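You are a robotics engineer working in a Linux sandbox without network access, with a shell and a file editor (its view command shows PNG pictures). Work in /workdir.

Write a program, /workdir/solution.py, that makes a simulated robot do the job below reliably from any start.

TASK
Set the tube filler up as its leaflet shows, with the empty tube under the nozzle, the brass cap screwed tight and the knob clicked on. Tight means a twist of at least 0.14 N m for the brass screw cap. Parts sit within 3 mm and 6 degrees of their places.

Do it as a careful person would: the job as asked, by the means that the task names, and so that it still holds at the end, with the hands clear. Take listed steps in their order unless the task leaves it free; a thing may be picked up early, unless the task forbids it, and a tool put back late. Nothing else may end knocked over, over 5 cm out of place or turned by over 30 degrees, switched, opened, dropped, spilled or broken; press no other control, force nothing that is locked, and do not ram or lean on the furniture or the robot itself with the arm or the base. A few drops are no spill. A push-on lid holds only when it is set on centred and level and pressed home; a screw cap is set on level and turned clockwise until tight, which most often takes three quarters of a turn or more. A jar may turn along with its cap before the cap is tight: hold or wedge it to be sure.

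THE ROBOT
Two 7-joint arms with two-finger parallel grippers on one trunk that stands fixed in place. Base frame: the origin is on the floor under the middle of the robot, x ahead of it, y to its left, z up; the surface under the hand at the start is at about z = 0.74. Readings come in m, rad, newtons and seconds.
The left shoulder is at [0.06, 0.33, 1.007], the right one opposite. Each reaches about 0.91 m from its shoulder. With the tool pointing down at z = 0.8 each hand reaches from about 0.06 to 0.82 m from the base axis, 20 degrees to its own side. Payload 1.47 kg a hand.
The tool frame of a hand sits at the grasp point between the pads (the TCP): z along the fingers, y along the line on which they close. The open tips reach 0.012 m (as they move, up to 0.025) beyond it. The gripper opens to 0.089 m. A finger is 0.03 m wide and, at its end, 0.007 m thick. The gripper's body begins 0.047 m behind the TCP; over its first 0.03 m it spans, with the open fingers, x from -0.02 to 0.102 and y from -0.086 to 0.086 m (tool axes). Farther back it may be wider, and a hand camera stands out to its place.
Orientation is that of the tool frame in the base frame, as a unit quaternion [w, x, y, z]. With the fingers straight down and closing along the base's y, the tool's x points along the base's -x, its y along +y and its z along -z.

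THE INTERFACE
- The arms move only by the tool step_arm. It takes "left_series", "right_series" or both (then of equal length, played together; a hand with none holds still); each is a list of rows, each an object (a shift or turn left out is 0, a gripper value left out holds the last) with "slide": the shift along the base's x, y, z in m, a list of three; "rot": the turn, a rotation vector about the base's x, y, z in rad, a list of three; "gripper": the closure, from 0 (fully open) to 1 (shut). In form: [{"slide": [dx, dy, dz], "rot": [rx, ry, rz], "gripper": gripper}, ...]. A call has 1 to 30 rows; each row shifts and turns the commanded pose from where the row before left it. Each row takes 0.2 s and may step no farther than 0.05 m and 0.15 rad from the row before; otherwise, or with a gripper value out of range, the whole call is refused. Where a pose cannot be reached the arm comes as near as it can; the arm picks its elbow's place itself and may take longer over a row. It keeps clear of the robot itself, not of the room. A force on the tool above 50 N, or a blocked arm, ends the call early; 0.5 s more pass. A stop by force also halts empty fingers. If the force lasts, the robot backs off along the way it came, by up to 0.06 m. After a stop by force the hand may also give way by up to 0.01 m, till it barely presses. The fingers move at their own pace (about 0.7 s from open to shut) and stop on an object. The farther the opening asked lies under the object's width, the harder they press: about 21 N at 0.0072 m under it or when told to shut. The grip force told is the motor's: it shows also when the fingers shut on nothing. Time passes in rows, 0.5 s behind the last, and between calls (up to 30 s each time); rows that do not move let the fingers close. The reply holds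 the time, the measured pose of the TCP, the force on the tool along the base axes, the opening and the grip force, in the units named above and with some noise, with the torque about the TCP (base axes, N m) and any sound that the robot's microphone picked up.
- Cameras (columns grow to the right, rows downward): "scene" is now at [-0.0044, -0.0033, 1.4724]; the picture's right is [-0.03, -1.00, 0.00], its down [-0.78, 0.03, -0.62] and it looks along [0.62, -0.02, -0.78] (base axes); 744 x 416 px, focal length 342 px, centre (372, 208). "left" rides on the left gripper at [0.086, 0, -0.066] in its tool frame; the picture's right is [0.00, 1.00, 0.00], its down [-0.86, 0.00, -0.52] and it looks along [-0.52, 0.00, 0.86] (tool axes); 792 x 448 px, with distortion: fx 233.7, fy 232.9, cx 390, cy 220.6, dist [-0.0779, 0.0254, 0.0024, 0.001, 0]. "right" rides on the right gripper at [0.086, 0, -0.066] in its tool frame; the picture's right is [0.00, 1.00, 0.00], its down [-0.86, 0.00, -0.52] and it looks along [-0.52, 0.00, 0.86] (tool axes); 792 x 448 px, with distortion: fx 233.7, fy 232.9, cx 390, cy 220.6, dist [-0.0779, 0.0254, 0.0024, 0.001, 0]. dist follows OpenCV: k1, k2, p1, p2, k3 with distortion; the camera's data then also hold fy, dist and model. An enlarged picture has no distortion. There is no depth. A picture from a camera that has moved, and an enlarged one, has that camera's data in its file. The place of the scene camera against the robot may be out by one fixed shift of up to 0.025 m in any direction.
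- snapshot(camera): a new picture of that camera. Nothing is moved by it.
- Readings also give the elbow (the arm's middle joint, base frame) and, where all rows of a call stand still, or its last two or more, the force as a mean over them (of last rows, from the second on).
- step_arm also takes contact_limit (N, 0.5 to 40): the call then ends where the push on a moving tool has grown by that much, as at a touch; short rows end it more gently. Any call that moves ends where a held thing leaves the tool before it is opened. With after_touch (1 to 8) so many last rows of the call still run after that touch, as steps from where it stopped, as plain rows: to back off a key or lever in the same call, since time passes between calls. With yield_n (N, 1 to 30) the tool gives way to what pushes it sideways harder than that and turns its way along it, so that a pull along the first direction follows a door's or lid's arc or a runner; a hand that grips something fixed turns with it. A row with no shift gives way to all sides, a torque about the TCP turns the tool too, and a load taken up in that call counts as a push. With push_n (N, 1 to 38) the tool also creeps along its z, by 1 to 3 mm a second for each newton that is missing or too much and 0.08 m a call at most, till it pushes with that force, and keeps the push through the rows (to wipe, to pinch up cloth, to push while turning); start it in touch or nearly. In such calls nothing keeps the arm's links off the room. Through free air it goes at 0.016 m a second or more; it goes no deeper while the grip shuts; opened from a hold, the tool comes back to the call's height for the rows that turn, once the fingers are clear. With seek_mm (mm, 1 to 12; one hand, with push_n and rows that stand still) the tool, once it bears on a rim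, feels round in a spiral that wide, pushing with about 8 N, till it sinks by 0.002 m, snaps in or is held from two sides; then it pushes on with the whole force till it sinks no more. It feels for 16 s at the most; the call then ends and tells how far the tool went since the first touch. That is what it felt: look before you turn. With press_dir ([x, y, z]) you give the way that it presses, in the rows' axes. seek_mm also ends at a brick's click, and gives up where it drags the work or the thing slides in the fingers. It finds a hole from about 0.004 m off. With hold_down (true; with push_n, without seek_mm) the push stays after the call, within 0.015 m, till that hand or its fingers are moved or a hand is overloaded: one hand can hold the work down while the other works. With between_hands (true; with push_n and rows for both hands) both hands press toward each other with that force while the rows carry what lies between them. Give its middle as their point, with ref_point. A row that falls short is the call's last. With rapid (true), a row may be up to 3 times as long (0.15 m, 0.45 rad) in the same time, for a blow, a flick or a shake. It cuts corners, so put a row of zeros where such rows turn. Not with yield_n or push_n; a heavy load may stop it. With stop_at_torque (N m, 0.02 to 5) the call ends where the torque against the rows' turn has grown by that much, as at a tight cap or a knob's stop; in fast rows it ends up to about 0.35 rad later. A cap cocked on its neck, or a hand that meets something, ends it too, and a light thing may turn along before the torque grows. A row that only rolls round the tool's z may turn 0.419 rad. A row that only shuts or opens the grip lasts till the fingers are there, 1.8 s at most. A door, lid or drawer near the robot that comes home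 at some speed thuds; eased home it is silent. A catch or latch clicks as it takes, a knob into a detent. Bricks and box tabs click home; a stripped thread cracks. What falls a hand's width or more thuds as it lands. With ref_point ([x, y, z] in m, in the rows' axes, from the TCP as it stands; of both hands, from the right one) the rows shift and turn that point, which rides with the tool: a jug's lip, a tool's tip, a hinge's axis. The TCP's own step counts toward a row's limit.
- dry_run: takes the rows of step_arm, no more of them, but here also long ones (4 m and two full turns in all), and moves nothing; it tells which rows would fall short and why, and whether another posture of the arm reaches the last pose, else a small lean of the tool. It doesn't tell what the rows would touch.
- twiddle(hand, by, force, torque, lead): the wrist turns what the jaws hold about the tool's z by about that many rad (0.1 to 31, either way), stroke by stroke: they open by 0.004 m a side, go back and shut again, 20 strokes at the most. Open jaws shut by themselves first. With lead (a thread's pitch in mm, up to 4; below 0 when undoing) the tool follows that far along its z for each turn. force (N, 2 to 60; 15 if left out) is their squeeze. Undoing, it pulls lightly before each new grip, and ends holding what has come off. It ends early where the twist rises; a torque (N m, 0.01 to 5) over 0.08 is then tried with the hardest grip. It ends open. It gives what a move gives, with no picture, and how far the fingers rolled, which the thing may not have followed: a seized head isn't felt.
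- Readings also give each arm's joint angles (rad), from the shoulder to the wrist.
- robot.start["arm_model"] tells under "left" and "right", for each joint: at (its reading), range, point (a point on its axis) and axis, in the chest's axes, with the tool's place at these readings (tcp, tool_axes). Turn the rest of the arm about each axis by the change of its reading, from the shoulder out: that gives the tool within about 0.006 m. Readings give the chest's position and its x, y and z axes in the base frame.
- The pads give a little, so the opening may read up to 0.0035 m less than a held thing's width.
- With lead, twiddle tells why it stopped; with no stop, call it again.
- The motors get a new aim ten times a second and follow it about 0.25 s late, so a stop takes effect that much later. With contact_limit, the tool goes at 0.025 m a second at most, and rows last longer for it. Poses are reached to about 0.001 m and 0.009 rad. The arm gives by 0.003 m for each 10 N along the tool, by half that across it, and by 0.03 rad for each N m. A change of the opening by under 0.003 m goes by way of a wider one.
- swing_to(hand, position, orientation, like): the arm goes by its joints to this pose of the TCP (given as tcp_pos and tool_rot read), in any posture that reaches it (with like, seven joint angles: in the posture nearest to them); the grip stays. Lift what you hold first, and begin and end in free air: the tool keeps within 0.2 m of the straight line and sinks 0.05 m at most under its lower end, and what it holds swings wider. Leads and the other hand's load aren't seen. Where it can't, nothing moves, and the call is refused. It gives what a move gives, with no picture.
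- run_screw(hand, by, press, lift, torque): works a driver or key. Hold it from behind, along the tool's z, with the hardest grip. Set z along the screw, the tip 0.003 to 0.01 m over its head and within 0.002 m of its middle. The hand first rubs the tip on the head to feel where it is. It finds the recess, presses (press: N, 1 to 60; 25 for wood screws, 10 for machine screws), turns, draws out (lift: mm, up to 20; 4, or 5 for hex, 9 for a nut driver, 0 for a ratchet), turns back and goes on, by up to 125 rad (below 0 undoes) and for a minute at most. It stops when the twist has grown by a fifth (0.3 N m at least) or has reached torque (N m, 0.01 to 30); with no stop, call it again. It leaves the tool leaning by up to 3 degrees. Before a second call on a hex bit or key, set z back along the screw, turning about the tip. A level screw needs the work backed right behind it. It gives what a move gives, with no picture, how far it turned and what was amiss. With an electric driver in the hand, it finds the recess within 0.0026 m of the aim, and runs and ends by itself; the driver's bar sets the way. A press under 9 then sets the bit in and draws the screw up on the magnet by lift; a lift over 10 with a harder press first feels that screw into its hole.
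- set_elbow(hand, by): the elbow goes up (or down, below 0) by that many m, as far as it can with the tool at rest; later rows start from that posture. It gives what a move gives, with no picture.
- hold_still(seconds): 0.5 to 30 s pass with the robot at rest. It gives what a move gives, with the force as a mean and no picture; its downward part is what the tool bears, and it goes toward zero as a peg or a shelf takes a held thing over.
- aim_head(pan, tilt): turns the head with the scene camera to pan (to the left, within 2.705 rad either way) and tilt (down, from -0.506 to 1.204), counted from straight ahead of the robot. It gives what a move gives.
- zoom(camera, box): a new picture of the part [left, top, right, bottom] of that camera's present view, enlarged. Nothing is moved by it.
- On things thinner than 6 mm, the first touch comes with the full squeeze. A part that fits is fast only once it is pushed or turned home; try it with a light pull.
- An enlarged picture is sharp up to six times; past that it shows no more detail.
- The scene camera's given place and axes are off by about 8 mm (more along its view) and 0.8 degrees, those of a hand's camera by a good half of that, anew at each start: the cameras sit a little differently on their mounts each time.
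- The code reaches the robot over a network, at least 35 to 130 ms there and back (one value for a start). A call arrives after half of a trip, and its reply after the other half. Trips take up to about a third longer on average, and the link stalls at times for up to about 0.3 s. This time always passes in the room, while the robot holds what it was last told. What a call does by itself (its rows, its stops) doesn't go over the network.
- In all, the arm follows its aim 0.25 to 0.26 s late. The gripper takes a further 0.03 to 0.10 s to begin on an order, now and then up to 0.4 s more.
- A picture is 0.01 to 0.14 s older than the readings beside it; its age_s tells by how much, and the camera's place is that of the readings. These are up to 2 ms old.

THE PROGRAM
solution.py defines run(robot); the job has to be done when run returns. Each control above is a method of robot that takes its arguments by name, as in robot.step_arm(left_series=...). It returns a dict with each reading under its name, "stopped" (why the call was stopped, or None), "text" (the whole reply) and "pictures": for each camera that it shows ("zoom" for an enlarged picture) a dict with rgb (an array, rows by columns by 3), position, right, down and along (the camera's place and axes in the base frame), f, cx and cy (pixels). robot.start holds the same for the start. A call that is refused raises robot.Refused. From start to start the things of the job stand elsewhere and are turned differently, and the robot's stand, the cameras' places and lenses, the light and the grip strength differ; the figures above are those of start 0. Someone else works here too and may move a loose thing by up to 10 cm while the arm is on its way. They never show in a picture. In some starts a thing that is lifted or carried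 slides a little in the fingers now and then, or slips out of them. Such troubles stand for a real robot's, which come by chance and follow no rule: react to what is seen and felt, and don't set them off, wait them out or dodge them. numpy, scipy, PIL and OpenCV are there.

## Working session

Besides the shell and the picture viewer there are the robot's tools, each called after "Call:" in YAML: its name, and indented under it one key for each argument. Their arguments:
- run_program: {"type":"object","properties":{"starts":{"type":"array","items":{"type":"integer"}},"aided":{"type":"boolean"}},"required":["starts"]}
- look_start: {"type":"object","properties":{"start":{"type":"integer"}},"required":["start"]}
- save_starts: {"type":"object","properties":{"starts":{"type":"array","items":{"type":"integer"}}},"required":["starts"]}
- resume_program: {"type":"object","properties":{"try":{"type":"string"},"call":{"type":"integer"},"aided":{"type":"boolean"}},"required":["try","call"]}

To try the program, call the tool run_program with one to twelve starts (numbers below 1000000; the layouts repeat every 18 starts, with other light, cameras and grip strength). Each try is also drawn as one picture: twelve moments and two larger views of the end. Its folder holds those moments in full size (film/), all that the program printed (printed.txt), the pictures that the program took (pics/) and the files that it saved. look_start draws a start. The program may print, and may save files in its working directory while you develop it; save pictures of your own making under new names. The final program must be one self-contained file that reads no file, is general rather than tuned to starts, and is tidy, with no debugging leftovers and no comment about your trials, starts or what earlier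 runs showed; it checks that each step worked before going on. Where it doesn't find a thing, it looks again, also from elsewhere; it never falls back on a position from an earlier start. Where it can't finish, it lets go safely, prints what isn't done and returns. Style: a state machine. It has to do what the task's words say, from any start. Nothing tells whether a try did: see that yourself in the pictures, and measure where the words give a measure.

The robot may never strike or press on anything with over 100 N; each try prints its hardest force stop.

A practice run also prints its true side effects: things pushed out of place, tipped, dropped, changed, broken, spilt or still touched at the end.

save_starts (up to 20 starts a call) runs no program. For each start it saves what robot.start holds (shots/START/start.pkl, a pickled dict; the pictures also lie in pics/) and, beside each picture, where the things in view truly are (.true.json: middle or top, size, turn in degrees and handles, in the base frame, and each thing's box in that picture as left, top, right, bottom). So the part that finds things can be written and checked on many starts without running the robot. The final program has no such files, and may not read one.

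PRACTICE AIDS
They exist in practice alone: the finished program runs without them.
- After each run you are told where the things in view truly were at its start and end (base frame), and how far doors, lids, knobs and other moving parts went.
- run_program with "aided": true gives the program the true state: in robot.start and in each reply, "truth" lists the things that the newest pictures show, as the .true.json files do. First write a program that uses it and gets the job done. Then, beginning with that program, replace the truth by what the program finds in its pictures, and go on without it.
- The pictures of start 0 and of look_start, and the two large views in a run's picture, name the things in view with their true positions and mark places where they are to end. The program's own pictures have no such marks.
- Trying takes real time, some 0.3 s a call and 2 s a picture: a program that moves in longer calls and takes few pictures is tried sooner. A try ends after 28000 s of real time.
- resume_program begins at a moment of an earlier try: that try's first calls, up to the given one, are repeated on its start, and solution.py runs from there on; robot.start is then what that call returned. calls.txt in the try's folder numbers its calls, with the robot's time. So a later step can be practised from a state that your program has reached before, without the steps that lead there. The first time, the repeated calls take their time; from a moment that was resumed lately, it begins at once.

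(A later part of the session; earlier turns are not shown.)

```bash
        known = compose(tool, grasp.held)
        found = [rated(known, 0, 0.02 * may_turn, 0)]
        drops = -UP * np.arange(-6, 20)[:, None] * MM
        for pose in (known, compose(tool, grasp.taken)):
            slid = shifted(pose, drops[scores(view, part, pose, drops, 1.5 * MM, others).argmax()])
            found.append(rated(slid, 2 * MM, 0.02 * may_turn, 0.04))
        if may_turn and max(f[0] for f in found) < CLEARLY_SEEN:
            slides = lattice(*around((0, 0), 0.015), 1.5 * MM)[:, [0, 2, 1]] @ tool[1].T
            pinch = placed(UP * part.grip, known)
            for angle in np.arange(-1.2, 1.21, 0.12):
                R = turn(tool[1][:, 1] * angle)
                turned = pinch + R @ (known[0] - pinch), R @ known[1]
                slid = shifted(turned, slides[scores(view, part, turned, slides, 1.5 * MM, others).argmax()])
                found.append(rated(slid, 3 * MM, 0.04, 0.1 + 0.1 * abs(angle)))
        rating, pose = max(found, key=lambda f: f[0])
        return pose if rating > 0.3 else known

    def sight(self, may_turn=True):
        """Measures how the part sits in the fingers; returns where the filler shows, off its known place."""
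        body, room, part, grasp = self.body, self.room, self.part, self.grasp
        body.rest()
        tool = body.pose(grasp.hand)
        pose, seat = compose(tool, grasp.held), room.seat(part)
        at_filler = length((pose[0] - seat[0])[:2]) < 0.02
        points = [placed(part.skin[::7], pose)] + [seat[0] + lattice(*around((0, 0), 0.025), 0.05)] * at_filler
        view = body.look(grasp.hand, np.vstack(points), 0.012)
        pose = self.held_pose(view, tool, may_turn)
        grasp.held = compose(invert(tool), pose)
        if not at_filler:
            return np.zeros(3)

        def scene(shift):
            return [(view, thing, shifted(room.where[thing], shift), [(part.solids, pose)] + room.blockers(thing))
                    for thing in (BASE, *self.fitted)]

        return fit(scene, np.zeros(3), [0.7 * MM] * 3, [6, 4, 3, 2, 1.5]) * (1, 1, 0)

    # ---- moving things

    def go(self, hand, tool):
        """Takes the hand to a pose, with the other one out of the way unless it holds the barrel."""
        body = self.body
        for other in SIDE:
            if other != hand and not body.squeezes(other):
                self.park(other)
        load = (body.carried[hand], self.grasp.held) if hand in body.carried else None
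        if body.miss(hand, tool) < 0.015:
            body.move(hand, tool)
        else:
            body.travel(hand, *self.room.way(hand, tool, load))

    def park(self, hand):
        body = self.body
        if body.miss(hand, parked(hand)) > 0.02:
            body.travel(hand, *self.room.way(hand, parked(hand)))
            if np.abs(body.joints(hand) - body.arms[hand].solve(parked(hand))).max() > 0.25:
                body.swing(hand, parked(hand))

    def park_both(self):
        for hand in SIDE:
            self.park(hand)

    def reach_round(self, part, grasp, look=True):
        """Brings the open fingers round the part, and centres them on it as seen from there."""
        body, room, hand = self.body, self.room, grasp.hand
        if abs(body.gap(hand) - grasp.opening) > 2 * MM:
            body.grip(hand, grasp.opening)
        self.go(hand, backed_off(grasp.tool))
        if body.feel(hand, between(grasp.tool, backed_off(grasp.tool), 0.4), 4) or body.feel(hand, grasp.tool, 4):
            raise Trouble(f"something is in the way at the {part.name}")
        if look:
            before, others = room.where[part], room.blockers(part)
            view = body.look(hand, placed(part.skin[::7], before), 0.01)
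            turns = not part.round or np.sin(tilt_of(before)) > 0.1
            pose = settle([view], part, before, [2 * MM, 2 * MM, 0, 0, 0, 0.03 * turns], 2 * MM, others)
            if score(view, part, pose, others) < 0.25:
                raise Trouble(f"the {part.name} is not between the fingers")
            room.where[part] = pose
            grasp.tool = compose(pose, invert(grasp.held))
        if body.miss(hand, grasp.tool) > 0.6 * MM:
            body.feel(hand, grasp.tool, 4)

    def tool_at(self, height):
        """The tool's pose that holds the part so high above its place."""
        return compose(shifted(self.goal, UP * height), invert(self.grasp.held))

    def height(self):
        """How high the held part is above its place."""
        return compose(self.body.pose(self.grasp.hand), self.grasp.held)[0][2] - self.goal[0][2]

    def lower(self):
        """Lowers the part for as long as it goes on sinking; tells whether it then rests in its place."""
        limit, touched = 5, False
        for _ in range(10):
            before = self.height()
            aim = before - 0.025 if before > 0.03 else -0.008
            touched = self.body.feel(self.grasp.hand, self.tool_at(aim), limit)
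            if self.height() < (1.5 * MM if touched else -6 * MM) or touched and self.height() > before - 0.7 * MM:
                break
            limit = 7 if touched else limit
        if not -5 * MM < self.height() < self.part.ledge / 2:
            self.sight(may_turn=False)
        return touched and -5 * MM < self.height() < self.part.ledge / 2

    def let_go(self, hand):
        """Opens the fingers and draws them back."""
        body = self.body
        if body.squeezes(hand) or hand in body.carried:
            body.grip(hand, min(body.gap(hand) + 0.012, FULL_GAP))
        body.expect_free(hand, body.glide(hand, backed_off(body.pose(hand)), 0.01))

    def steepest_first(self):
        return sorted(SIDE, key=lambda hand: self.body.pose(hand)[1][2, 2])

    def clear(self, hand):
        """Lowers what the hand holds straight down till it touches, lets go and parks the hand."""
        body = self.body
        if hand in body.carried:
            tool = body.pose(hand)
            body.feel(hand, shifted(tool, UP * (TABLE_Z - tool[0][2])), 4)
            self.room.where[self.part] = compose(body.pose(hand), self.grasp.held)
        if body.miss(hand, parked(hand)) > 0.02:
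            self.let_go(hand)
            self.park(hand)


def run(robot):
    Job(robot).run()
E
python3 - <<'E'
def sub(path, *pairs):
    s=open(path).read()
    for a,b in pairs:
        assert s.count(a)==1,(path,a,s.count(a))
        s=s.replace(a,b)
    open(path,'w').write(s)
sub('/workdir/src/a_head.py',('WORK_AREA = (0.22, 0.90), (-0.50, 0.56)\n','WORK_AREA = (0.22, 0.90), (-0.50, 0.56)\nREACH_AREA = (0.20, 0.94), (-0.60, 0.72)\n'))
sub('/workdir/src/c_motion.py',
('''    def joints(self, hand):''','''    def squeezes(self, hand):
        return self.readings[hand + "_grasp_force"] > 2

    def clicked(self):
        return "snap" in self.heard or "click" in self.heard

    def joints(self, hand):'''),
('''    def look(self, camera, points, margin=0.0):
        """An enlarged picture that takes in these points, with a margin round them."""
        if camera in SIDE:
            self.rest()
        lens = self.lenses[camera]
''','''    def framing(self, camera, points, margin):
        """The part of the camera's view that takes in these points, with a margin round them."""
        lens = self.lenses[camera]
'''),
('''        box = np.round(np.r_[middle - half, middle + half]).astype(int).tolist()
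        picture''','''        return np.round(np.r_[middle - half, middle + half]).astype(int).tolist()

    def look(self, camera, points, margin=0.0):
        """An enlarged picture of these points."""
        if camera in SIDE:
            self.rest()
        return self.zoom(camera, self.framing(camera, points, margin))

    def zoom(self, camera, box):
        picture'''))
sub('/workdir/src/e_job.py',
('''        corners = list(product((0.25, 0.88), (-0.42, 0.48), (TABLE_Z, TABLE_Z + 0.06)))
        self.last_view = self.body.look("scene", corners, box=self.first_view and self.first_view.box)
''','''        self.last_view = self.body.zoom("scene", self.bench_box)
'''),
('''            self.body.aim_head(pan, tilt)
''','''            self.body.aim_head(pan, tilt)
            corners = list(product((0.25, 0.88), (-0.42, 0.48), (TABLE_Z, TABLE_Z + 0.06)))
            self.bench_box = self.body.framing("scene", corners, 0)
'''),
('''        self.first_view = None
''','''        self.bench_box = None
        self.first_view = None
'''))
E
./build.sh && python3 -c "import solution" && grep -n "rolled" runs/014_start1/calls.txt | head -2; grep -rn "fingers rolled" dev/*.py | head -3
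```

```text
(no output)
```

```bash
cd /workdir && ls && wc -l src/*.py dev/*.py && cat build.sh && cat src/a_head.py
```

```text
build.sh
dev
mont.py
pics
runs
shots
solution.py
src
start0
   319 src/a_head.py
   288 src/b_vision.py
   224 src/c_motion.py
   277 src/d_plan.py
   691 src/e_job.py
    52 dev/base.py
    20 dev/e1.py
    26 dev/e2.py
    40 dev/e3.py
    13 dev/e4.py
   118 dev/e5.py
    16 dev/e6.py
    45 dev/tools.py
    81 dev/trace.py
   180 dev/vis.py
  2390 total
#!/bin/bash
cd /workdir; cat src/[a-z]_*.py "$@" > solution.py; python3 -c "import ast;ast.parse(open('solution.py').read())"
"""Sets the tube filler up as its leaflet shows.

The order is: socket, tube, yoke, nozzle, barrel, piston, screw cap, knob. Things are found by
matching their outlines to the edges in the pictures, and the cameras are calibrated on the
filler's base. A state machine (Job) takes each part from finding it to checking it in its place.
A pose is a pair (position, rotation matrix) in the base frame; shapes are given in mm.
"""
from collections import Counter
from dataclasses import dataclass, field
from functools import lru_cache
from itertools import product

import cv2
import numpy as np
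from scipy import ndimage
from scipy.spatial.transform import Rotation

MM = 1e-3
UP = np.array([0.0, 0.0, 1.0])
TABLE_Z = 0.74
WORK_AREA = (0.22, 0.90), (-0.50, 0.56)
REACH_AREA = (0.20, 0.94), (-0.60, 0.72)
SIDE = {"left": 1, "right": -1}
FULL_GAP = 0.089
SQUEEZE = 9 * MM
CAP_TORQUE = 0.22
THREAD_PITCH_MM = 2.0


# ---------------------------------------------------------------- geometry

def turn(vector):
    return cv2.Rodrigues(np.asarray(vector, float))[0]


def spin(angle):
    return turn(UP * angle)


def rotvec(matrix):
    return Rotation.from_matrix(matrix).as_rotvec()


def unit(v):
    v = np.asarray(v, float)
    return v / (np.linalg.norm(v, axis=-1, keepdims=True) + 1e-12)


def length(v):
    return float(np.linalg.norm(v))


def ramp(x, zero, one):
    return np.clip((x - zero) / (one - zero), 0, 1)


def compose(a, b):
    return a[0] + a[1] @ b[0], a[1] @ b[1]


def invert(a):
    return -a[1].T @ a[0], a[1].T


def shifted(pose, by):
    return pose[0] + by, pose[1]


def between(a, b, t):
    return a[0] + (b[0] - a[0]) * t, a[1] @ turn(rotvec(a[1].T @ b[1]) * t)


def placed(points, pose):
    return points @ pose[1].T + pose[0]


def angle_between(a, b):
    return float(np.arccos(np.clip(a @ b, -1, 1)))


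def tilt_of(pose):
    return angle_between(pose[1][:, 2], UP)


def yaw_of(matrix):
    return float(np.arctan2(matrix[1, 0], matrix[0, 0]))


def wrap(angle):
    return (angle + np.pi) % (2 * np.pi) - np.pi


DOWN = np.diag([-1.0, 1.0, -1.0])
HAND_CAMERA = np.array([0.086, 0.0, -0.066]), turn([0, -0.5463, 0]) @ spin(np.pi / 2)


class Lathe:
    """A turned solid: its outline (r, z) from the foot up, and further circles on its faces.

    The outline's corners listed in faint show no usable edge."""

    def __init__(self, outline, marks=(), at=(0, 0), faint=()):
        self.r, self.z = np.array(outline, float).T * MM
        self.z = self.z + np.arange(len(self.z)) * 1e-9
        self.circles = np.array([c for i, c in enumerate(outline) if i not in faint] + list(marks)) * MM
        self.at = np.array([at[0], at[1], 0]) * MM
        self.low = self.at + (-self.r.max(), -self.r.max(), self.z[0])
        self.high = self.at + (self.r.max(), self.r.max(), self.z[-1])

    def inside(self, points, grow):
        p = points - self.at
        radii = [np.interp(p[..., 2] + s * grow, self.z, self.r, left=-1, right=-1) for s in (1, -1)]
        radius = np.minimum(*radii) if grow < 0 else np.maximum(*radii)
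        return np.hypot(p[..., 0], p[..., 1]) < radius + grow

    def edges(self, eye, n):
        """Points and tangents of the circles, and of the contour as seen from eye."""
        eye = eye - self.at
        a = np.arange(n) * 2 * np.pi / n
        ring = np.c_[np.cos(a), np.sin(a), 0 * a]
        points, tangents, valid = [], [], []
        for r, z in self.circles:
            every = 1 if r > 8 * MM else 2
            points.append(r * ring[::every] + UP * z)
            tangents.append(np.cross(UP, ring[::every]))
            valid.append(np.ones(len(points[-1]), bool))
        for r0, z0, r1, z1 in zip(self.r, self.z, self.r[1:], self.z[1:]):
            count = int(min(z1 - z0, 0.06) / 0.1 * n)
            c = (r0 + (r1 - r0) / (z1 - z0) * (eye[2] - z0)) / max(np.hypot(eye[0], eye[1]), 1e-6)
            for s in (1, -1) if count else ():
                b = np.arctan2(eye[1], eye[0]) + s * np.arccos(np.clip(c, -1, 1))
                p0, p1 = (np.array([r * np.cos(b), r * np.sin(b), z]) for r, z in ((r0, z0), (r1, z1)))
                points.append(p0 + (np.arange(count)[:, None] + 0.5) / count * (p1 - p0))
                tangents.append(np.tile(unit(p1 - p0), (count, 1)))
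                valid.append(np.full(count, abs(c) < 1))
        return np.vstack(points) + self.at, np.vstack(tangents), np.concatenate(valid)

    def skin(self):
        """Points all over the surface, a few mm apart."""
        r, z = np.r_[0, self.r, 0], np.r_[self.z[0], self.z, self.z[-1]]
        rings = []
        for i in range(len(r) - 1):
            for t in np.arange(0, 1, 4 * MM / max(np.hypot(r[i + 1] - r[i], z[i + 1] - z[i]), 4 * MM)):
                radius = r[i] + t * (r[i + 1] - r[i])
                a = np.linspace(0, 2 * np.pi, int(radius * 1800) + 1, endpoint=False)
                rings.append(np.c_[radius * np.cos(a), radius * np.sin(a), 0 * a + z[i] + t * (z[i + 1] - z[i])])
        return np.vstack(rings) + self.at


class Block:
    """A box between two corners, with circles (x, y, r) on its top."""

    def __init__(self, low, high, marks=(), foot_shows=True):
        self.low, self.high = np.minimum(low, high) * MM, np.maximum(low, high) * MM
        self.marks = np.array(marks, float).reshape(-1, 3) * MM
        self.levels = (self.high[2], self.low[2]) if foot_shows else (self.high[2],)
        self.corners = np.array(list(product(*zip(self.low, self.high))))

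    def inside(self, points, grow):
        return np.all((points > self.low - grow) & (points < self.high + grow), axis=-1)

    def distance(self, points):
        d = np.maximum(self.low - points, points - self.high)
        return np.linalg.norm(np.maximum(d, 0), axis=-1) + np.minimum(d.max(axis=-1), 0)

    def edges(self, eye, n):
        points, tangents = [], []
        t = np.linspace(0.06, 0.94, n // 2)
        for z in self.levels:
            for i in (0, 1):
                for side in (self.low, self.high):
                    p = np.full((len(t), 3), z)
                    p[:, i] = self.low[i] + t * (self.high[i] - self.low[i])
                    p[:, 1 - i] = side[1 - i]
                    points.append(p)
                    tangents.append(np.tile(np.eye(3)[i], (len(t), 1)))
        a = np.arange(n // 2) * 4 * np.pi / n
        for x, y, r in self.marks:
            points.append(np.c_[x + r * np.cos(a), y + r * np.sin(a), self.high[2] + 0 * a])
            tangents.append(np.c_[-np.sin(a), np.cos(a), 0 * a])
        points = np.vstack(points)
        return points, np.vstack(tangents), np.ones(len(points), bool)

    def skin(self):
        axes = [np.linspace(a, b, int((b - a) / (4 * MM)) + 2) for a, b in zip(self.low, self.high)]
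        points = np.stack(np.meshgrid(*axes), -1).reshape(-1, 3)
        return points[~self.inside(points, -1e-6)]


def edges(solids, pose, eye, n):
    p, R = pose
    points, tangents, valid = (np.concatenate(x) for x in zip(*(s.edges((eye - p) @ R, n) for s in solids)))
    return points @ R.T + p, tangents @ R.T, valid


SIGHT_STEPS = np.r_[np.arange(0.5, 8, 0.5), np.arange(8, 260, 3.0)] * MM


def hidden(points, eye, solids, pose, grow):
    """Which points lie behind these solids, as seen from eye."""
    p, R = pose
    points, eye = (points - p) @ R, (eye - p) @ R
    toward, far = unit(eye - points), np.linalg.norm(eye - points, axis=1, keepdims=True)
    out = np.zeros(len(points), bool)
    for solid in solids:
        aside = np.linalg.norm(np.cross((solid.low + solid.high) / 2 - points, toward), axis=1)
        near = ~out & (aside < length(solid.high - solid.low) / 2 + MM)
        rays = points[near, None] + toward[near, None] * np.minimum(SIGHT_STEPS, far[near] - 0.005)[..., None]
        out[near] = solid.inside(rays, grow).any(axis=1)
    return out


def finger_reach(gap):
    """How far the finger tips lie beyond the TCP at this opening."""
    return float(np.interp(gap / MM, [10, 32, 46, 56, 70, 89], [25.1, 24.7, 23.4, 22.0, 18.8, 12.0])) * MM


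@lru_cache(maxsize=64)
def fingers(gap):
    """The two fingers with their links, in the tool frame."""
    y, tip = gap / 2 / MM, finger_reach(gap) / MM
    return [Block((-x, s * y0, tip - z0), (x, s * y1, tip - z1)) for s in (1, -1) for x, y0, y1, z0, z1 in (
        (15, y, y + 7, 7, 0), (15, y, y + 13, 42, 7), (10, y, y + 22, 56, 40), (8, y, y + 43, 92, 52))]


HAND_BODY = [Block((-22, -50, -100), (22, 50, -47)), Block((-36, -50, -160), (36, 50, -100)),
             Block((-42, -42, -300), (42, 42, -160)), Block((-56, -18, -135), (-22, 18, -82))]
CAMERA_BODY = [Block((70, -16, -108), (118, 16, -60)), Block((25, -8, -140), (90, 8, -85))]


# ---------------------------------------------------------------- the kit

@dataclass(eq=False)
class Thing:
    """A shape, with z up from its foot. For the parts to be fitted, in mm and degrees:

    width: across the grip; grip: height of the point that the fingers pinch;
    bites: how far the finger tips may reach past that point;
    entry, seat: height of the foot above the base's foot where it can first touch, and when home;
    ledge: the least height above its seat at which it can hang on an edge;
    rests: the tilts at which it lies steadily on the bench."""
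    name: str
    colour: str
    solids: list
    width: float = 0
    grip: float = 0
    bites: tuple = ()
    entry: float = 0
    seat: float = 0
    ledge: float = 0
    rests: tuple = (0,)
    skin: np.ndarray = field(init=False)
    core: np.ndarray = field(init=False)

    def __post_init__(self):
        for size in ("width", "grip", "bites", "entry", "seat", "ledge"):
            setattr(self, size, np.multiply(getattr(self, size), MM))
        self.rests = np.radians(self.rests)
        self.skin = np.vstack([s.skin() for s in self.solids])
        self.box = Block(self.skin.min(0) / MM, self.skin.max(0) / MM)
        self.height = float(self.skin[:, 2].max())
        self.radius = float(np.linalg.norm(self.skin[:, :2], axis=1).max())
        self.round = isinstance(self.solids[0], Lathe)
        points = np.random.default_rng(0).uniform(self.skin.min(0), self.skin.max(0), (4000, 3))
        self.core = points[self.solids[0].inside(points, -1.5 * MM)][:24]

    def middle(self, pose):
        return placed(UP * self.height / 2, pose)

    def lowest(self, pose):
        return float(placed(self.skin, pose)[:, 2].min())

    def upended(self, pose):
        return compose(pose, (UP * self.height, turn([np.pi, 0, 0])))

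    def resting(self, R, level):
        """The pose with this rotation that rests on a level, with the middle over x = y = 0."""
        return UP * (level - (self.skin @ R[2]).min()) - R[:, 2] * (1, 1, 0) * self.height / 2, R

    def stances(self, level, tilts):
        """The resting poses at these tilts, turned every way that makes a difference."""
        turns = [(tilt, yaw) for tilt in tilts for yaw in (
            np.arange(0, 2 * np.pi if self is RACK else np.pi, 0.1) if not self.round
            else np.arange(0, 2 * np.pi, np.pi / 12) if np.sin(tilt) > 0.1 else [0])]
        return [self.resting(spin(yaw) @ turn([0, tilt, 0]), level) for tilt, yaw in turns]


POSTS = [Lathe([(7, 12), (7, 108), (4, 108), (4, 119), (3, 120)], at=(0, y), faint=(0, 2, 3)) for y in (55, -55)]
BASE = Thing("base", "red", [Block((-49.8, -79.8, 0), (49.8, 79.8, 11.7), foot_shows=False),
                             Lathe([(21.7, 12), (21.7, 20)], [(16.7, 20)], faint=(0,)), *POSTS])
RACK = Thing("rack", "wood", [Block((-21.8, -57.8, 0), (21.8, 57.8, 33.6), [(0, -28, 12.8), (0, 32, 11)])])
BATTENS = Thing("battens", "wood", [Block((-28, 32, 0), (28, 40, 12)), Block((-28, -40, 0), (28, -32, 12)),
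                                    Block((-5, -32, 0), (5, 32, 4))])
SOCKET = Thing("tube socket", "black", [Lathe([(15, 0), (16, 1), (16, 40.8), (15, 42)], [(11.1, 42)], faint=(0,))],
               width=32, grip=29, bites=(11, 6, 2), entry=20, seat=14, ledge=5.6, rests=(0, 90, 180))
TUBE = Thing("empty tube", "pale", [Lathe(
    [(7.2, 0), (7.2, 11), (6, 12), (10, 15.7), (10, 82)], [(10, 32.7), (10, 58.1), (10, 68.8)], faint=(1, 2))],
    width=20, grip=62, bites=(13, 5, 0), entry=56, seat=19, ledge=20, rests=(90,))
YOKE = Thing("yoke", "red", [Block((-24, -68, 0), (24, 68, 8), [(0, 55, 4.5), (0, -55, 4.5), (0, 0, 12.5)])],
             width=48, grip=4, bites=(10, 2.4), entry=120, seat=108, ledge=6)
NOZZLE = Thing("brass nozzle", "brass", [Lathe(
    [(3, 0), (4.5, 14), (12, 18.5), (12, 26), (26, 26), (26, 32), (19.65, 32), (19.65, 39.3), (18.3, 40.6)],
    faint=(1, 3))], width=52, grip=29, bites=(10, 5, 2), entry=116, seat=90, ledge=7, rests=(48.5, 90, 180))
BARREL = Thing("steel barrel", "pale", [Lathe([(23, 0), (23, 62)], [(20.4, 62), (20.4, 0)])],
               width=46, grip=36, bites=(12, 5), entry=131, seat=122, ledge=7, rests=(0, 90, 180))
PISTON = Thing("piston", "pale", [Lathe(
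    [(18.6, 0), (19.6, 1), (19.6, 13), (18.6, 14), (6, 14), (6, 81), (4.8, 82)], faint=(0, 3))],
    width=12, grip=70, bites=(13, 5, 0), entry=184, seat=130.7, ledge=30, rests=(0, 101.3))
CAP = Thing("brass screw cap", "brass", [Lathe(
    [(27.8, 0), (27.8, 13.8), (26.9, 14.9)], [(6.4, 14.9), (23.5, 0)], faint=(1,))],
    width=56, grip=7.5, bites=(5, 2), entry=213, seat=178.7, ledge=5.3, rests=(0, 90, 180))
KNOB = Thing("palm knob", "black", [Lathe(
    [(11, 0), (11, 7.2), (18, 12), (18, 20.9), (15, 24)], [(6.2, 0)], faint=(1,))],
    width=36, grip=16.5, bites=(11, 4.5), entry=213, seat=201, ledge=5, rests=(0, 59.7, 90, 180))
PARTS = [SOCKET, TUBE, YOKE, NOZZLE, BARREL, PISTON, CAP, KNOB]
TUBE_IN_RACK = np.array([0, 32, 4]) * MM, np.eye(3)
YOKE_STAND = 12 * MM
CAP_TIGHT = 174.6 * MM
THREAD_RIDGES = 52 * MM, 60.5 * MM, 2.5 * MM
```

```bash
cd /workdir && cat src/b_vision.py
```

```text
# ---------------------------------------------------------------- seeing

def disc(size):
    return cv2.getStructuringElement(cv2.MORPH_ELLIPSE, (size, size))


class View:
    """An enlarged picture with its camera's pose. mount corrects that pose (shift and turn)."""

    def __init__(self, picture, pose, mount, blockers=()):
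        self.rgb = picture["rgb"]
        self.f = picture["f"]
        self.centre = np.array([picture["cx"], picture["cy"]]) - 0.5
        self.given = pose
        self.blockers = list(blockers)
        self.cache = {}
        self.remount(mount)

    def remount(self, mount):
        self.eye, self.R = compose(self.given, (mount[:3], turn(mount[3:])))

    def project(self, points):
        v = (points - self.eye) @ self.R
        return v[..., :2] / np.maximum(v[..., 2:], 1e-3) * self.f + self.centre

    def on_plane(self, uv, z):
        rays = np.c_[(uv - self.centre) / self.f, np.ones(len(uv))] @ self.R.T
        return self.eye + rays * (z - self.eye[2]) / np.minimum(rays[:, 2:], -1e-3)

    def pixel_size(self, point):
        return max(float((point - self.eye) @ self.R[:, 2]), 0.02) / self.f

    def shows(self, uv):
        h, w = self.rgb.shape[:2]
        return np.all((uv > 3) & (uv < (w - 4, h - 4)), axis=-1)

    def blocked(self, points, blockers=()):
        """Which points are out of the picture, or behind the hand or these (solids, pose)."""
        out = ~self.shows(self.project(points))
        for solids, pose in self.blockers + list(blockers):
            if not out.all():
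                out[~out] = hidden(points[~out], self.eye, solids, pose, 0.7 * MM)
        return out

    def normals(self, points, tangents):
        uv = self.project(points)
        t = unit(self.project(points + tangents * 1e-4) - uv)
        return uv, np.stack([-t[..., 1], t[..., 0]], -1)

    @staticmethod
    def sample(image, uv):
        uv = uv.astype(np.float32)
        return cv2.remap(image, uv[..., 0], uv[..., 1], cv2.INTER_LINEAR)

    def gradient(self):
        if "gradient" not in self.cache:
            image = cv2.GaussianBlur(np.log(self.rgb.astype(np.float32) + 40), (0, 0), 1.0)
            self.cache["gradient"] = [cv2.Sobel(image, cv2.CV_32F, d, 1 - d, ksize=1, scale=1.25) for d in (1, 0)]
        return self.cache["gradient"]

    def grain(self, blur):
        """For each pixel, the direction of the edge nearby as (cos, sin) of twice its angle."""
        if blur not in self.cache:
            gx, gy = self.gradient()
            xx, yy, xy = ((a * b).mean(-1) for a, b in ((gx, gx), (gy, gy), (gx, gy)))
            floor = 0.03 ** 2 + 4 * float(np.percentile(xx + yy, 30))
            tensor = np.dstack([xx - yy, 2 * xy]) / (xx + yy + floor)[..., None]
            self.cache[blur] = cv2.GaussianBlur(tensor.astype(np.float32), (0, 0), blur)
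        return self.cache[blur]

    def colour(self, name):
        """For each pixel, how well it fits the named colour (0 to 1)."""
        if name not in self.cache:
            r, g, b = np.moveaxis(cv2.GaussianBlur(self.rgb.astype(np.float32) + 6, (0, 0), 1.0), -1, 0)
            light = (r + g + b) / np.percentile(r + g + b, 80)
            warm, ruddy, green = np.log(r / b), np.log(r * b / g ** 2), np.log(g ** 2 / (r * b))
            grey = ramp(warm, 0.45, 0.25) * ramp(warm, -0.7, -0.5) * ramp(green, 0.35, 0.2)
            maps = {"red": ramp(warm, 0.2, 0.4) * ramp(ruddy, 0.2, 0.4),
                    "brass": ramp(warm, 0.5, 0.8) * ramp(green, 0.1, 0.3),
                    "wood": ramp(warm, 0.2, 0.35) * ramp(ruddy, 0.3, 0.15) * ramp(green, 0.5, 0.3),
                    "black": ramp(light, 0.72, 0.55) * grey,
                    "pale": ramp(light, 0.25, 0.4) * np.maximum(grey, 0.6 * ramp(warm, -0.5, -0.3)),
                    "bench": np.maximum(ramp(light, 0.45, 0.55) * grey, ramp(green, 0.2, 0.3) * ramp(warm, 0.1, 0))}
            self.cache.update({k: v.astype(np.float32) for k, v in maps.items()})
        return self.cache[name]

    def near_edges(self, pixels):
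        """For each pixel, whether there is an edge within so many pixels."""
        if "calm" not in self.cache:
            calm = np.linalg.norm(self.grain(1.0), axis=-1) < 0.25
            self.cache["calm"] = cv2.distanceTransform(calm.astype(np.uint8), cv2.DIST_L2, 3)
        return (self.cache["calm"] < pixels).astype(np.float32)

    def changed_since(self, earlier):
        """For each pixel, whether it looks different in an earlier picture of the same framing."""
        if "changed" not in self.cache:
            now, then = (cv2.GaussianBlur(np.log(v.rgb.astype(np.float32) + 40), (0, 0), 1.5) for v in (self, earlier))
            differs = np.abs(now - then - np.median(now - then, axis=(0, 1))).max(-1) > 0.08
            self.cache["changed"] = cv2.dilate(differs.astype(np.uint8), disc(7))
        return self.cache["changed"]

    def covered_by(self, things):
        """For each pixel, whether it lies on or next to one of these (thing, pose)."""
        mask = np.zeros(self.rgb.shape[:2], np.uint8)
        for thing, pose in things:
            cv2.fillConvexPoly(mask, cv2.convexHull(self.project(placed(thing.skin, pose)).astype(np.int32)), 1)
        return cv2.dilate(mask, disc(15))

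    def nearest_edges(self, uv, normal, reach):
        """For each point, the edge across its normal that lies near and is clear; and its weight."""
        s = np.arange(-np.ceil(reach) - 1, np.ceil(reach) + 1.1, 0.5)
        gx, gy = (self.sample(g, uv[:, None] + normal[:, None] * s[:, None]) for g in self.gradient())
        g = np.sqrt(((gx * normal[:, :1, None] + gy * normal[:, 1:, None]) ** 2).mean(-1))
        peak = (g[:, 1:-1] >= g[:, :-2]) & (g[:, 1:-1] > g[:, 2:])
        k = (peak * np.minimum(g[:, 1:-1], 0.25) * np.exp(-1.5 * (s[1:-1] / reach) ** 2)).argmax(1) + 1
        i = np.arange(len(k))
        a, b, c = g[i, k - 1], g[i, k], g[i, k + 1]
        offset = s[k] + 0.25 * np.clip((a - c) / np.minimum(a - 2 * b + c, -1e-9), -1, 1)
        return uv + normal * offset[:, None], ramp(b, 0.02, 0.12) * peak[i, k - 1]


def outline(view, thing, pose, n, blockers=()):
    """The thing's edge points and tangents, and which of them the view shows."""
    points, tangents, seen = edges(thing.solids, pose, view.eye, n)
    seen &= ~hidden(points, view.eye, thing.solids, pose, -0.15 * MM)
    seen[seen] = ~view.blocked(points[seen], blockers)
    return points, tangents, seen


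def fit(scene, x, spread, reaches):
    """Adjusts x until the outlines lie on the pictures' edges.

    scene(x) lists (view, thing, pose, blockers); spread is how far each x may be off;
    reaches are the search widths in pixels, one for each round."""
    x, spread = np.array(x, float), np.array(spread, float)
    first = x.copy()
    for reach in reaches:
        matches = []
        for view, thing, pose, blockers in scene(x):
            points, tangents, seen = outline(view, thing, pose, 48, blockers)
            uv, normal = view.normals(points[seen], tangents[seen])
            matches.append((seen, normal, *(view.nearest_edges(uv, normal, reach) if len(uv) else (uv, uv[:, 0]))))

        def misses(y):
            return np.concatenate([
                ((view.project(edges(thing.solids, pose, view.eye, 48)[0][seen]) - target) * normal).sum(1)
                for (view, thing, pose, _), (seen, normal, target, _) in zip(scene(y), matches)])

        miss = misses(x)
        slope = np.stack([(misses(x + 1e-3 * spread * e) - miss) / 1e-3 for e in np.eye(len(x))], 1)
        clear = np.concatenate([m[3] for m in matches])
        step = np.zeros(len(x))
        for _ in range(6):
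            w = 0.2 * clear / (1 + ((miss + slope @ step) / (0.45 * reach)) ** 2) ** 2
            step = -np.linalg.solve(slope.T @ (slope * w[:, None]) + np.eye(len(x)),
                                    slope.T @ (w * miss) + (x - first) / spread)
        x = x + step * spread
    return x


def agreement(view, points, tangents, shifts, blur):
    """For each shift and each edge point, how well (-1 to 1) the picture shows that edge."""
    normal = view.normals(points, tangents)[1]
    wanted = np.c_[normal[:, 0] ** 2 - normal[:, 1] ** 2, 2 * normal[:, 0] * normal[:, 1]]
    return (view.sample(view.grain(blur), view.project(points + shifts[:, None])) * wanted).sum(-1)


def scores(view, thing, pose, shifts, grid, blockers=()):
    """How well (0 to 1) the picture fits the thing at pose, shifted by each of shifts (grid apart)."""
    points, tangents, facing = edges(thing.solids, pose, view.eye, 32)
    facing &= ~hidden(points, view.eye, thing.solids, pose, -0.15 * MM)
    seen = np.flatnonzero(facing)[~view.blocked(points[facing], blockers)]
    core = placed(thing.core, pose)
    core = core[~view.blocked(core, blockers)]
    if len(seen) < 12 or len(core) < 1:
        return np.zeros(len(shifts))
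    blur = float(np.clip(round(0.7 * grid / view.pixel_size(pose[0])) / 2, 0.5, 8))
    edge = agreement(view, points[seen], tangents[seen], shifts, blur).mean(1)
    tint = view.sample(view.colour(thing.colour), view.project(core + shifts[:, None])).mean(1)
    return edge * tint * ramp(len(seen) / facing.sum(), 0.05, 0.45)


def score(view, thing, pose, blockers=()):
    return float(scores(view, thing, pose, np.zeros((1, 3)), 0, blockers)[0])


def evidence(view, thing, pose, blockers=()):
    """The edges that are there less those that are not: tells apart poses of the same silhouette."""
    points, tangents, seen = outline(view, thing, pose, 48, blockers)
    if not seen.any():
        return 0.0
    return float((agreement(view, points[seen], tangents[seen], np.zeros((1, 3)), 0.5) - 0.3).sum())


def thread_shows(view, pose, blockers=()):
    """How strongly the ridges of the barrel's thread show at its top end."""
    low, high, pitch = THREAD_RIDGES
    z = np.linspace(low, high, 60)
    eye = placed(view.eye, invert(pose))
    a = np.arctan2(eye[1], eye[0]) + np.linspace(-0.7, 0.7, 15)
    points = placed(BARREL.radius * np.c_[np.cos(a), np.sin(a), 0 * a][:, None] + UP * z[:, None], pose)
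    points = points[~view.blocked(points[:, 30], blockers)]
    if np.hypot(eye[0], eye[1]) < 2 * BARREL.radius or len(points) < 3:
        return 0.0
    shade = view.sample(np.log(view.rgb.mean(-1, dtype=np.float32) + 40), view.project(points)).mean(0)
    ripple = (shade - np.polyval(np.polyfit(z, shade, 2), z)) * np.hanning(len(z))
    return float(abs(np.mean(ripple * np.exp(2j * np.pi * z / pitch))))


def lattice(x_range, y_range, grid):
    x, y = np.meshgrid(*(np.arange(a, b + 1e-9, grid) for a, b in (x_range, y_range)))
    return np.c_[x.ravel(), y.ravel(), np.zeros(x.size)]


def around(point, by):
    return (point[0] - by, point[0] + by), (point[1] - by, point[1] + by)


def settle(views, thing, pose, spread, span, blockers=(), axes=np.eye(3)):
    """The pose nearby that fits the views best. spread: for the shifts along and the turns about the axes."""
    free = np.flatnonzero(spread)
    pivot = thing.middle(pose)

    def moved(x):
        d = np.zeros(6)
        d[free] = x
        R = turn(axes @ d[3:])
        return pivot + axes @ d[:3] + R @ (pose[0] - pivot), R @ pose[1]

    wide = max(span / views[0].pixel_size(pivot), 3)
    reaches = np.r_[np.geomspace(wide, 2, 3 + int(np.log2(wide))), 1.5]
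    return moved(fit(lambda x: [(view, thing, moved(x), blockers) for view in views], np.zeros(len(free)),
                     np.array(spread)[free], reaches))


def search(view, thing, stances, area, keep=3, grid=3 * MM, blockers=()):
    """The best (score, pose) for the thing anywhere in area; stances are poses at x = y = 0."""
    cells = lattice(*area, grid)
    middles = cells + thing.middle(stances[0])
    busy = view.near_edges(1.2 * thing.radius / view.pixel_size(middles.mean(0)))
    cells = cells[np.concatenate([view.sample(busy, view.project(some[:, None]))[:, 0] > 0.5
                                  for some in np.array_split(middles, len(cells) // 30000 + 1)])]
    if not len(cells):
        return []
    tile = 0.15 * length(view.eye - middles.mean(0))
    hits = []
    for stance in stances:
        core = placed(thing.core[:6], stance)
        tint = np.concatenate([view.sample(view.colour(thing.colour), view.project(core + some[:, None])).mean(1)
                               for some in np.array_split(cells, len(cells) // 30000 + 1)])
        likely = cells[tint > 0.35]
        tiles = np.floor((likely[:, :2] - cells[:, :2].min(0)) / tile) @ (1, 1000)
        for t in np.unique(tiles):
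            group = likely[tiles == t]
            middle = group.mean(0)
            s = scores(view, thing, shifted(stance, middle), group - middle, grid)
            for _ in range(2):
                best = group[s.argmax()]
                hits.append((s.max(), shifted(stance, best)))
                s[np.linalg.norm(group - best, axis=1) < 0.02] = -1
    found, tried = [], []
    for rough, pose in sorted(hits, key=lambda h: -h[0]):
        if len(tried) >= 2 * keep + 2 or rough < 0.08:
            break
        if all(length(pose[0] - p) > 0.008 or length(pose[1][:, 2] - R[:, 2]) > 0.4 for p, R in tried):
            tried.append(pose)
            fine = lattice(*around((0, 0), grid), grid / 4)
            pose = shifted(pose, fine[scores(view, thing, pose, fine, grid / 4, blockers).argmax()])
            turns = not thing.round or abs(pose[1][2, 2]) < 0.99
            pose = settle([view], thing, pose, [2 * MM, 2 * MM, 0, 0, 0, 0.1 * turns], (1 + 2 * turns) * MM, blockers)
            found.append((score(view, thing, pose, blockers), pose))
    return sorted(found, key=lambda h: -h[0])[:keep]


def clutter(view, where):
    """Points on whatever stands on the bench besides the known things, taken to be low at its rim."""
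    unknown = 1 - view.covered_by(where.items())
    taken = (np.linalg.norm(view.grain(0.5), axis=-1) > 0.45) | (view.colour("bench") < 0.1)
    taken = cv2.morphologyEx(taken.astype(np.uint8) * unknown, cv2.MORPH_CLOSE, disc(23)) * unknown
    taken = cv2.morphologyEx(taken, cv2.MORPH_OPEN, disc(15))
    step = 0.012
    points = np.stack(np.mgrid[0.3:1.1:step, -0.62:0.62:step, TABLE_Z:TABLE_Z + 0.26:step], -1)
    uv = np.clip(np.round(view.project(points)).astype(int), 0, np.array(taken.shape[::-1]) - 1)
    solid = np.logical_and.accumulate(taken[uv[..., 1], uv[..., 0]] > 0, axis=2)
    inward = ndimage.distance_transform_edt(solid[..., 0]) * step
    solid &= solid[..., 2:3] & (points[..., 2] - TABLE_Z < 0.05 + 1.6 * inward[..., None])
    return points[solid & ~ndimage.binary_erosion(solid, border_value=1)]
```

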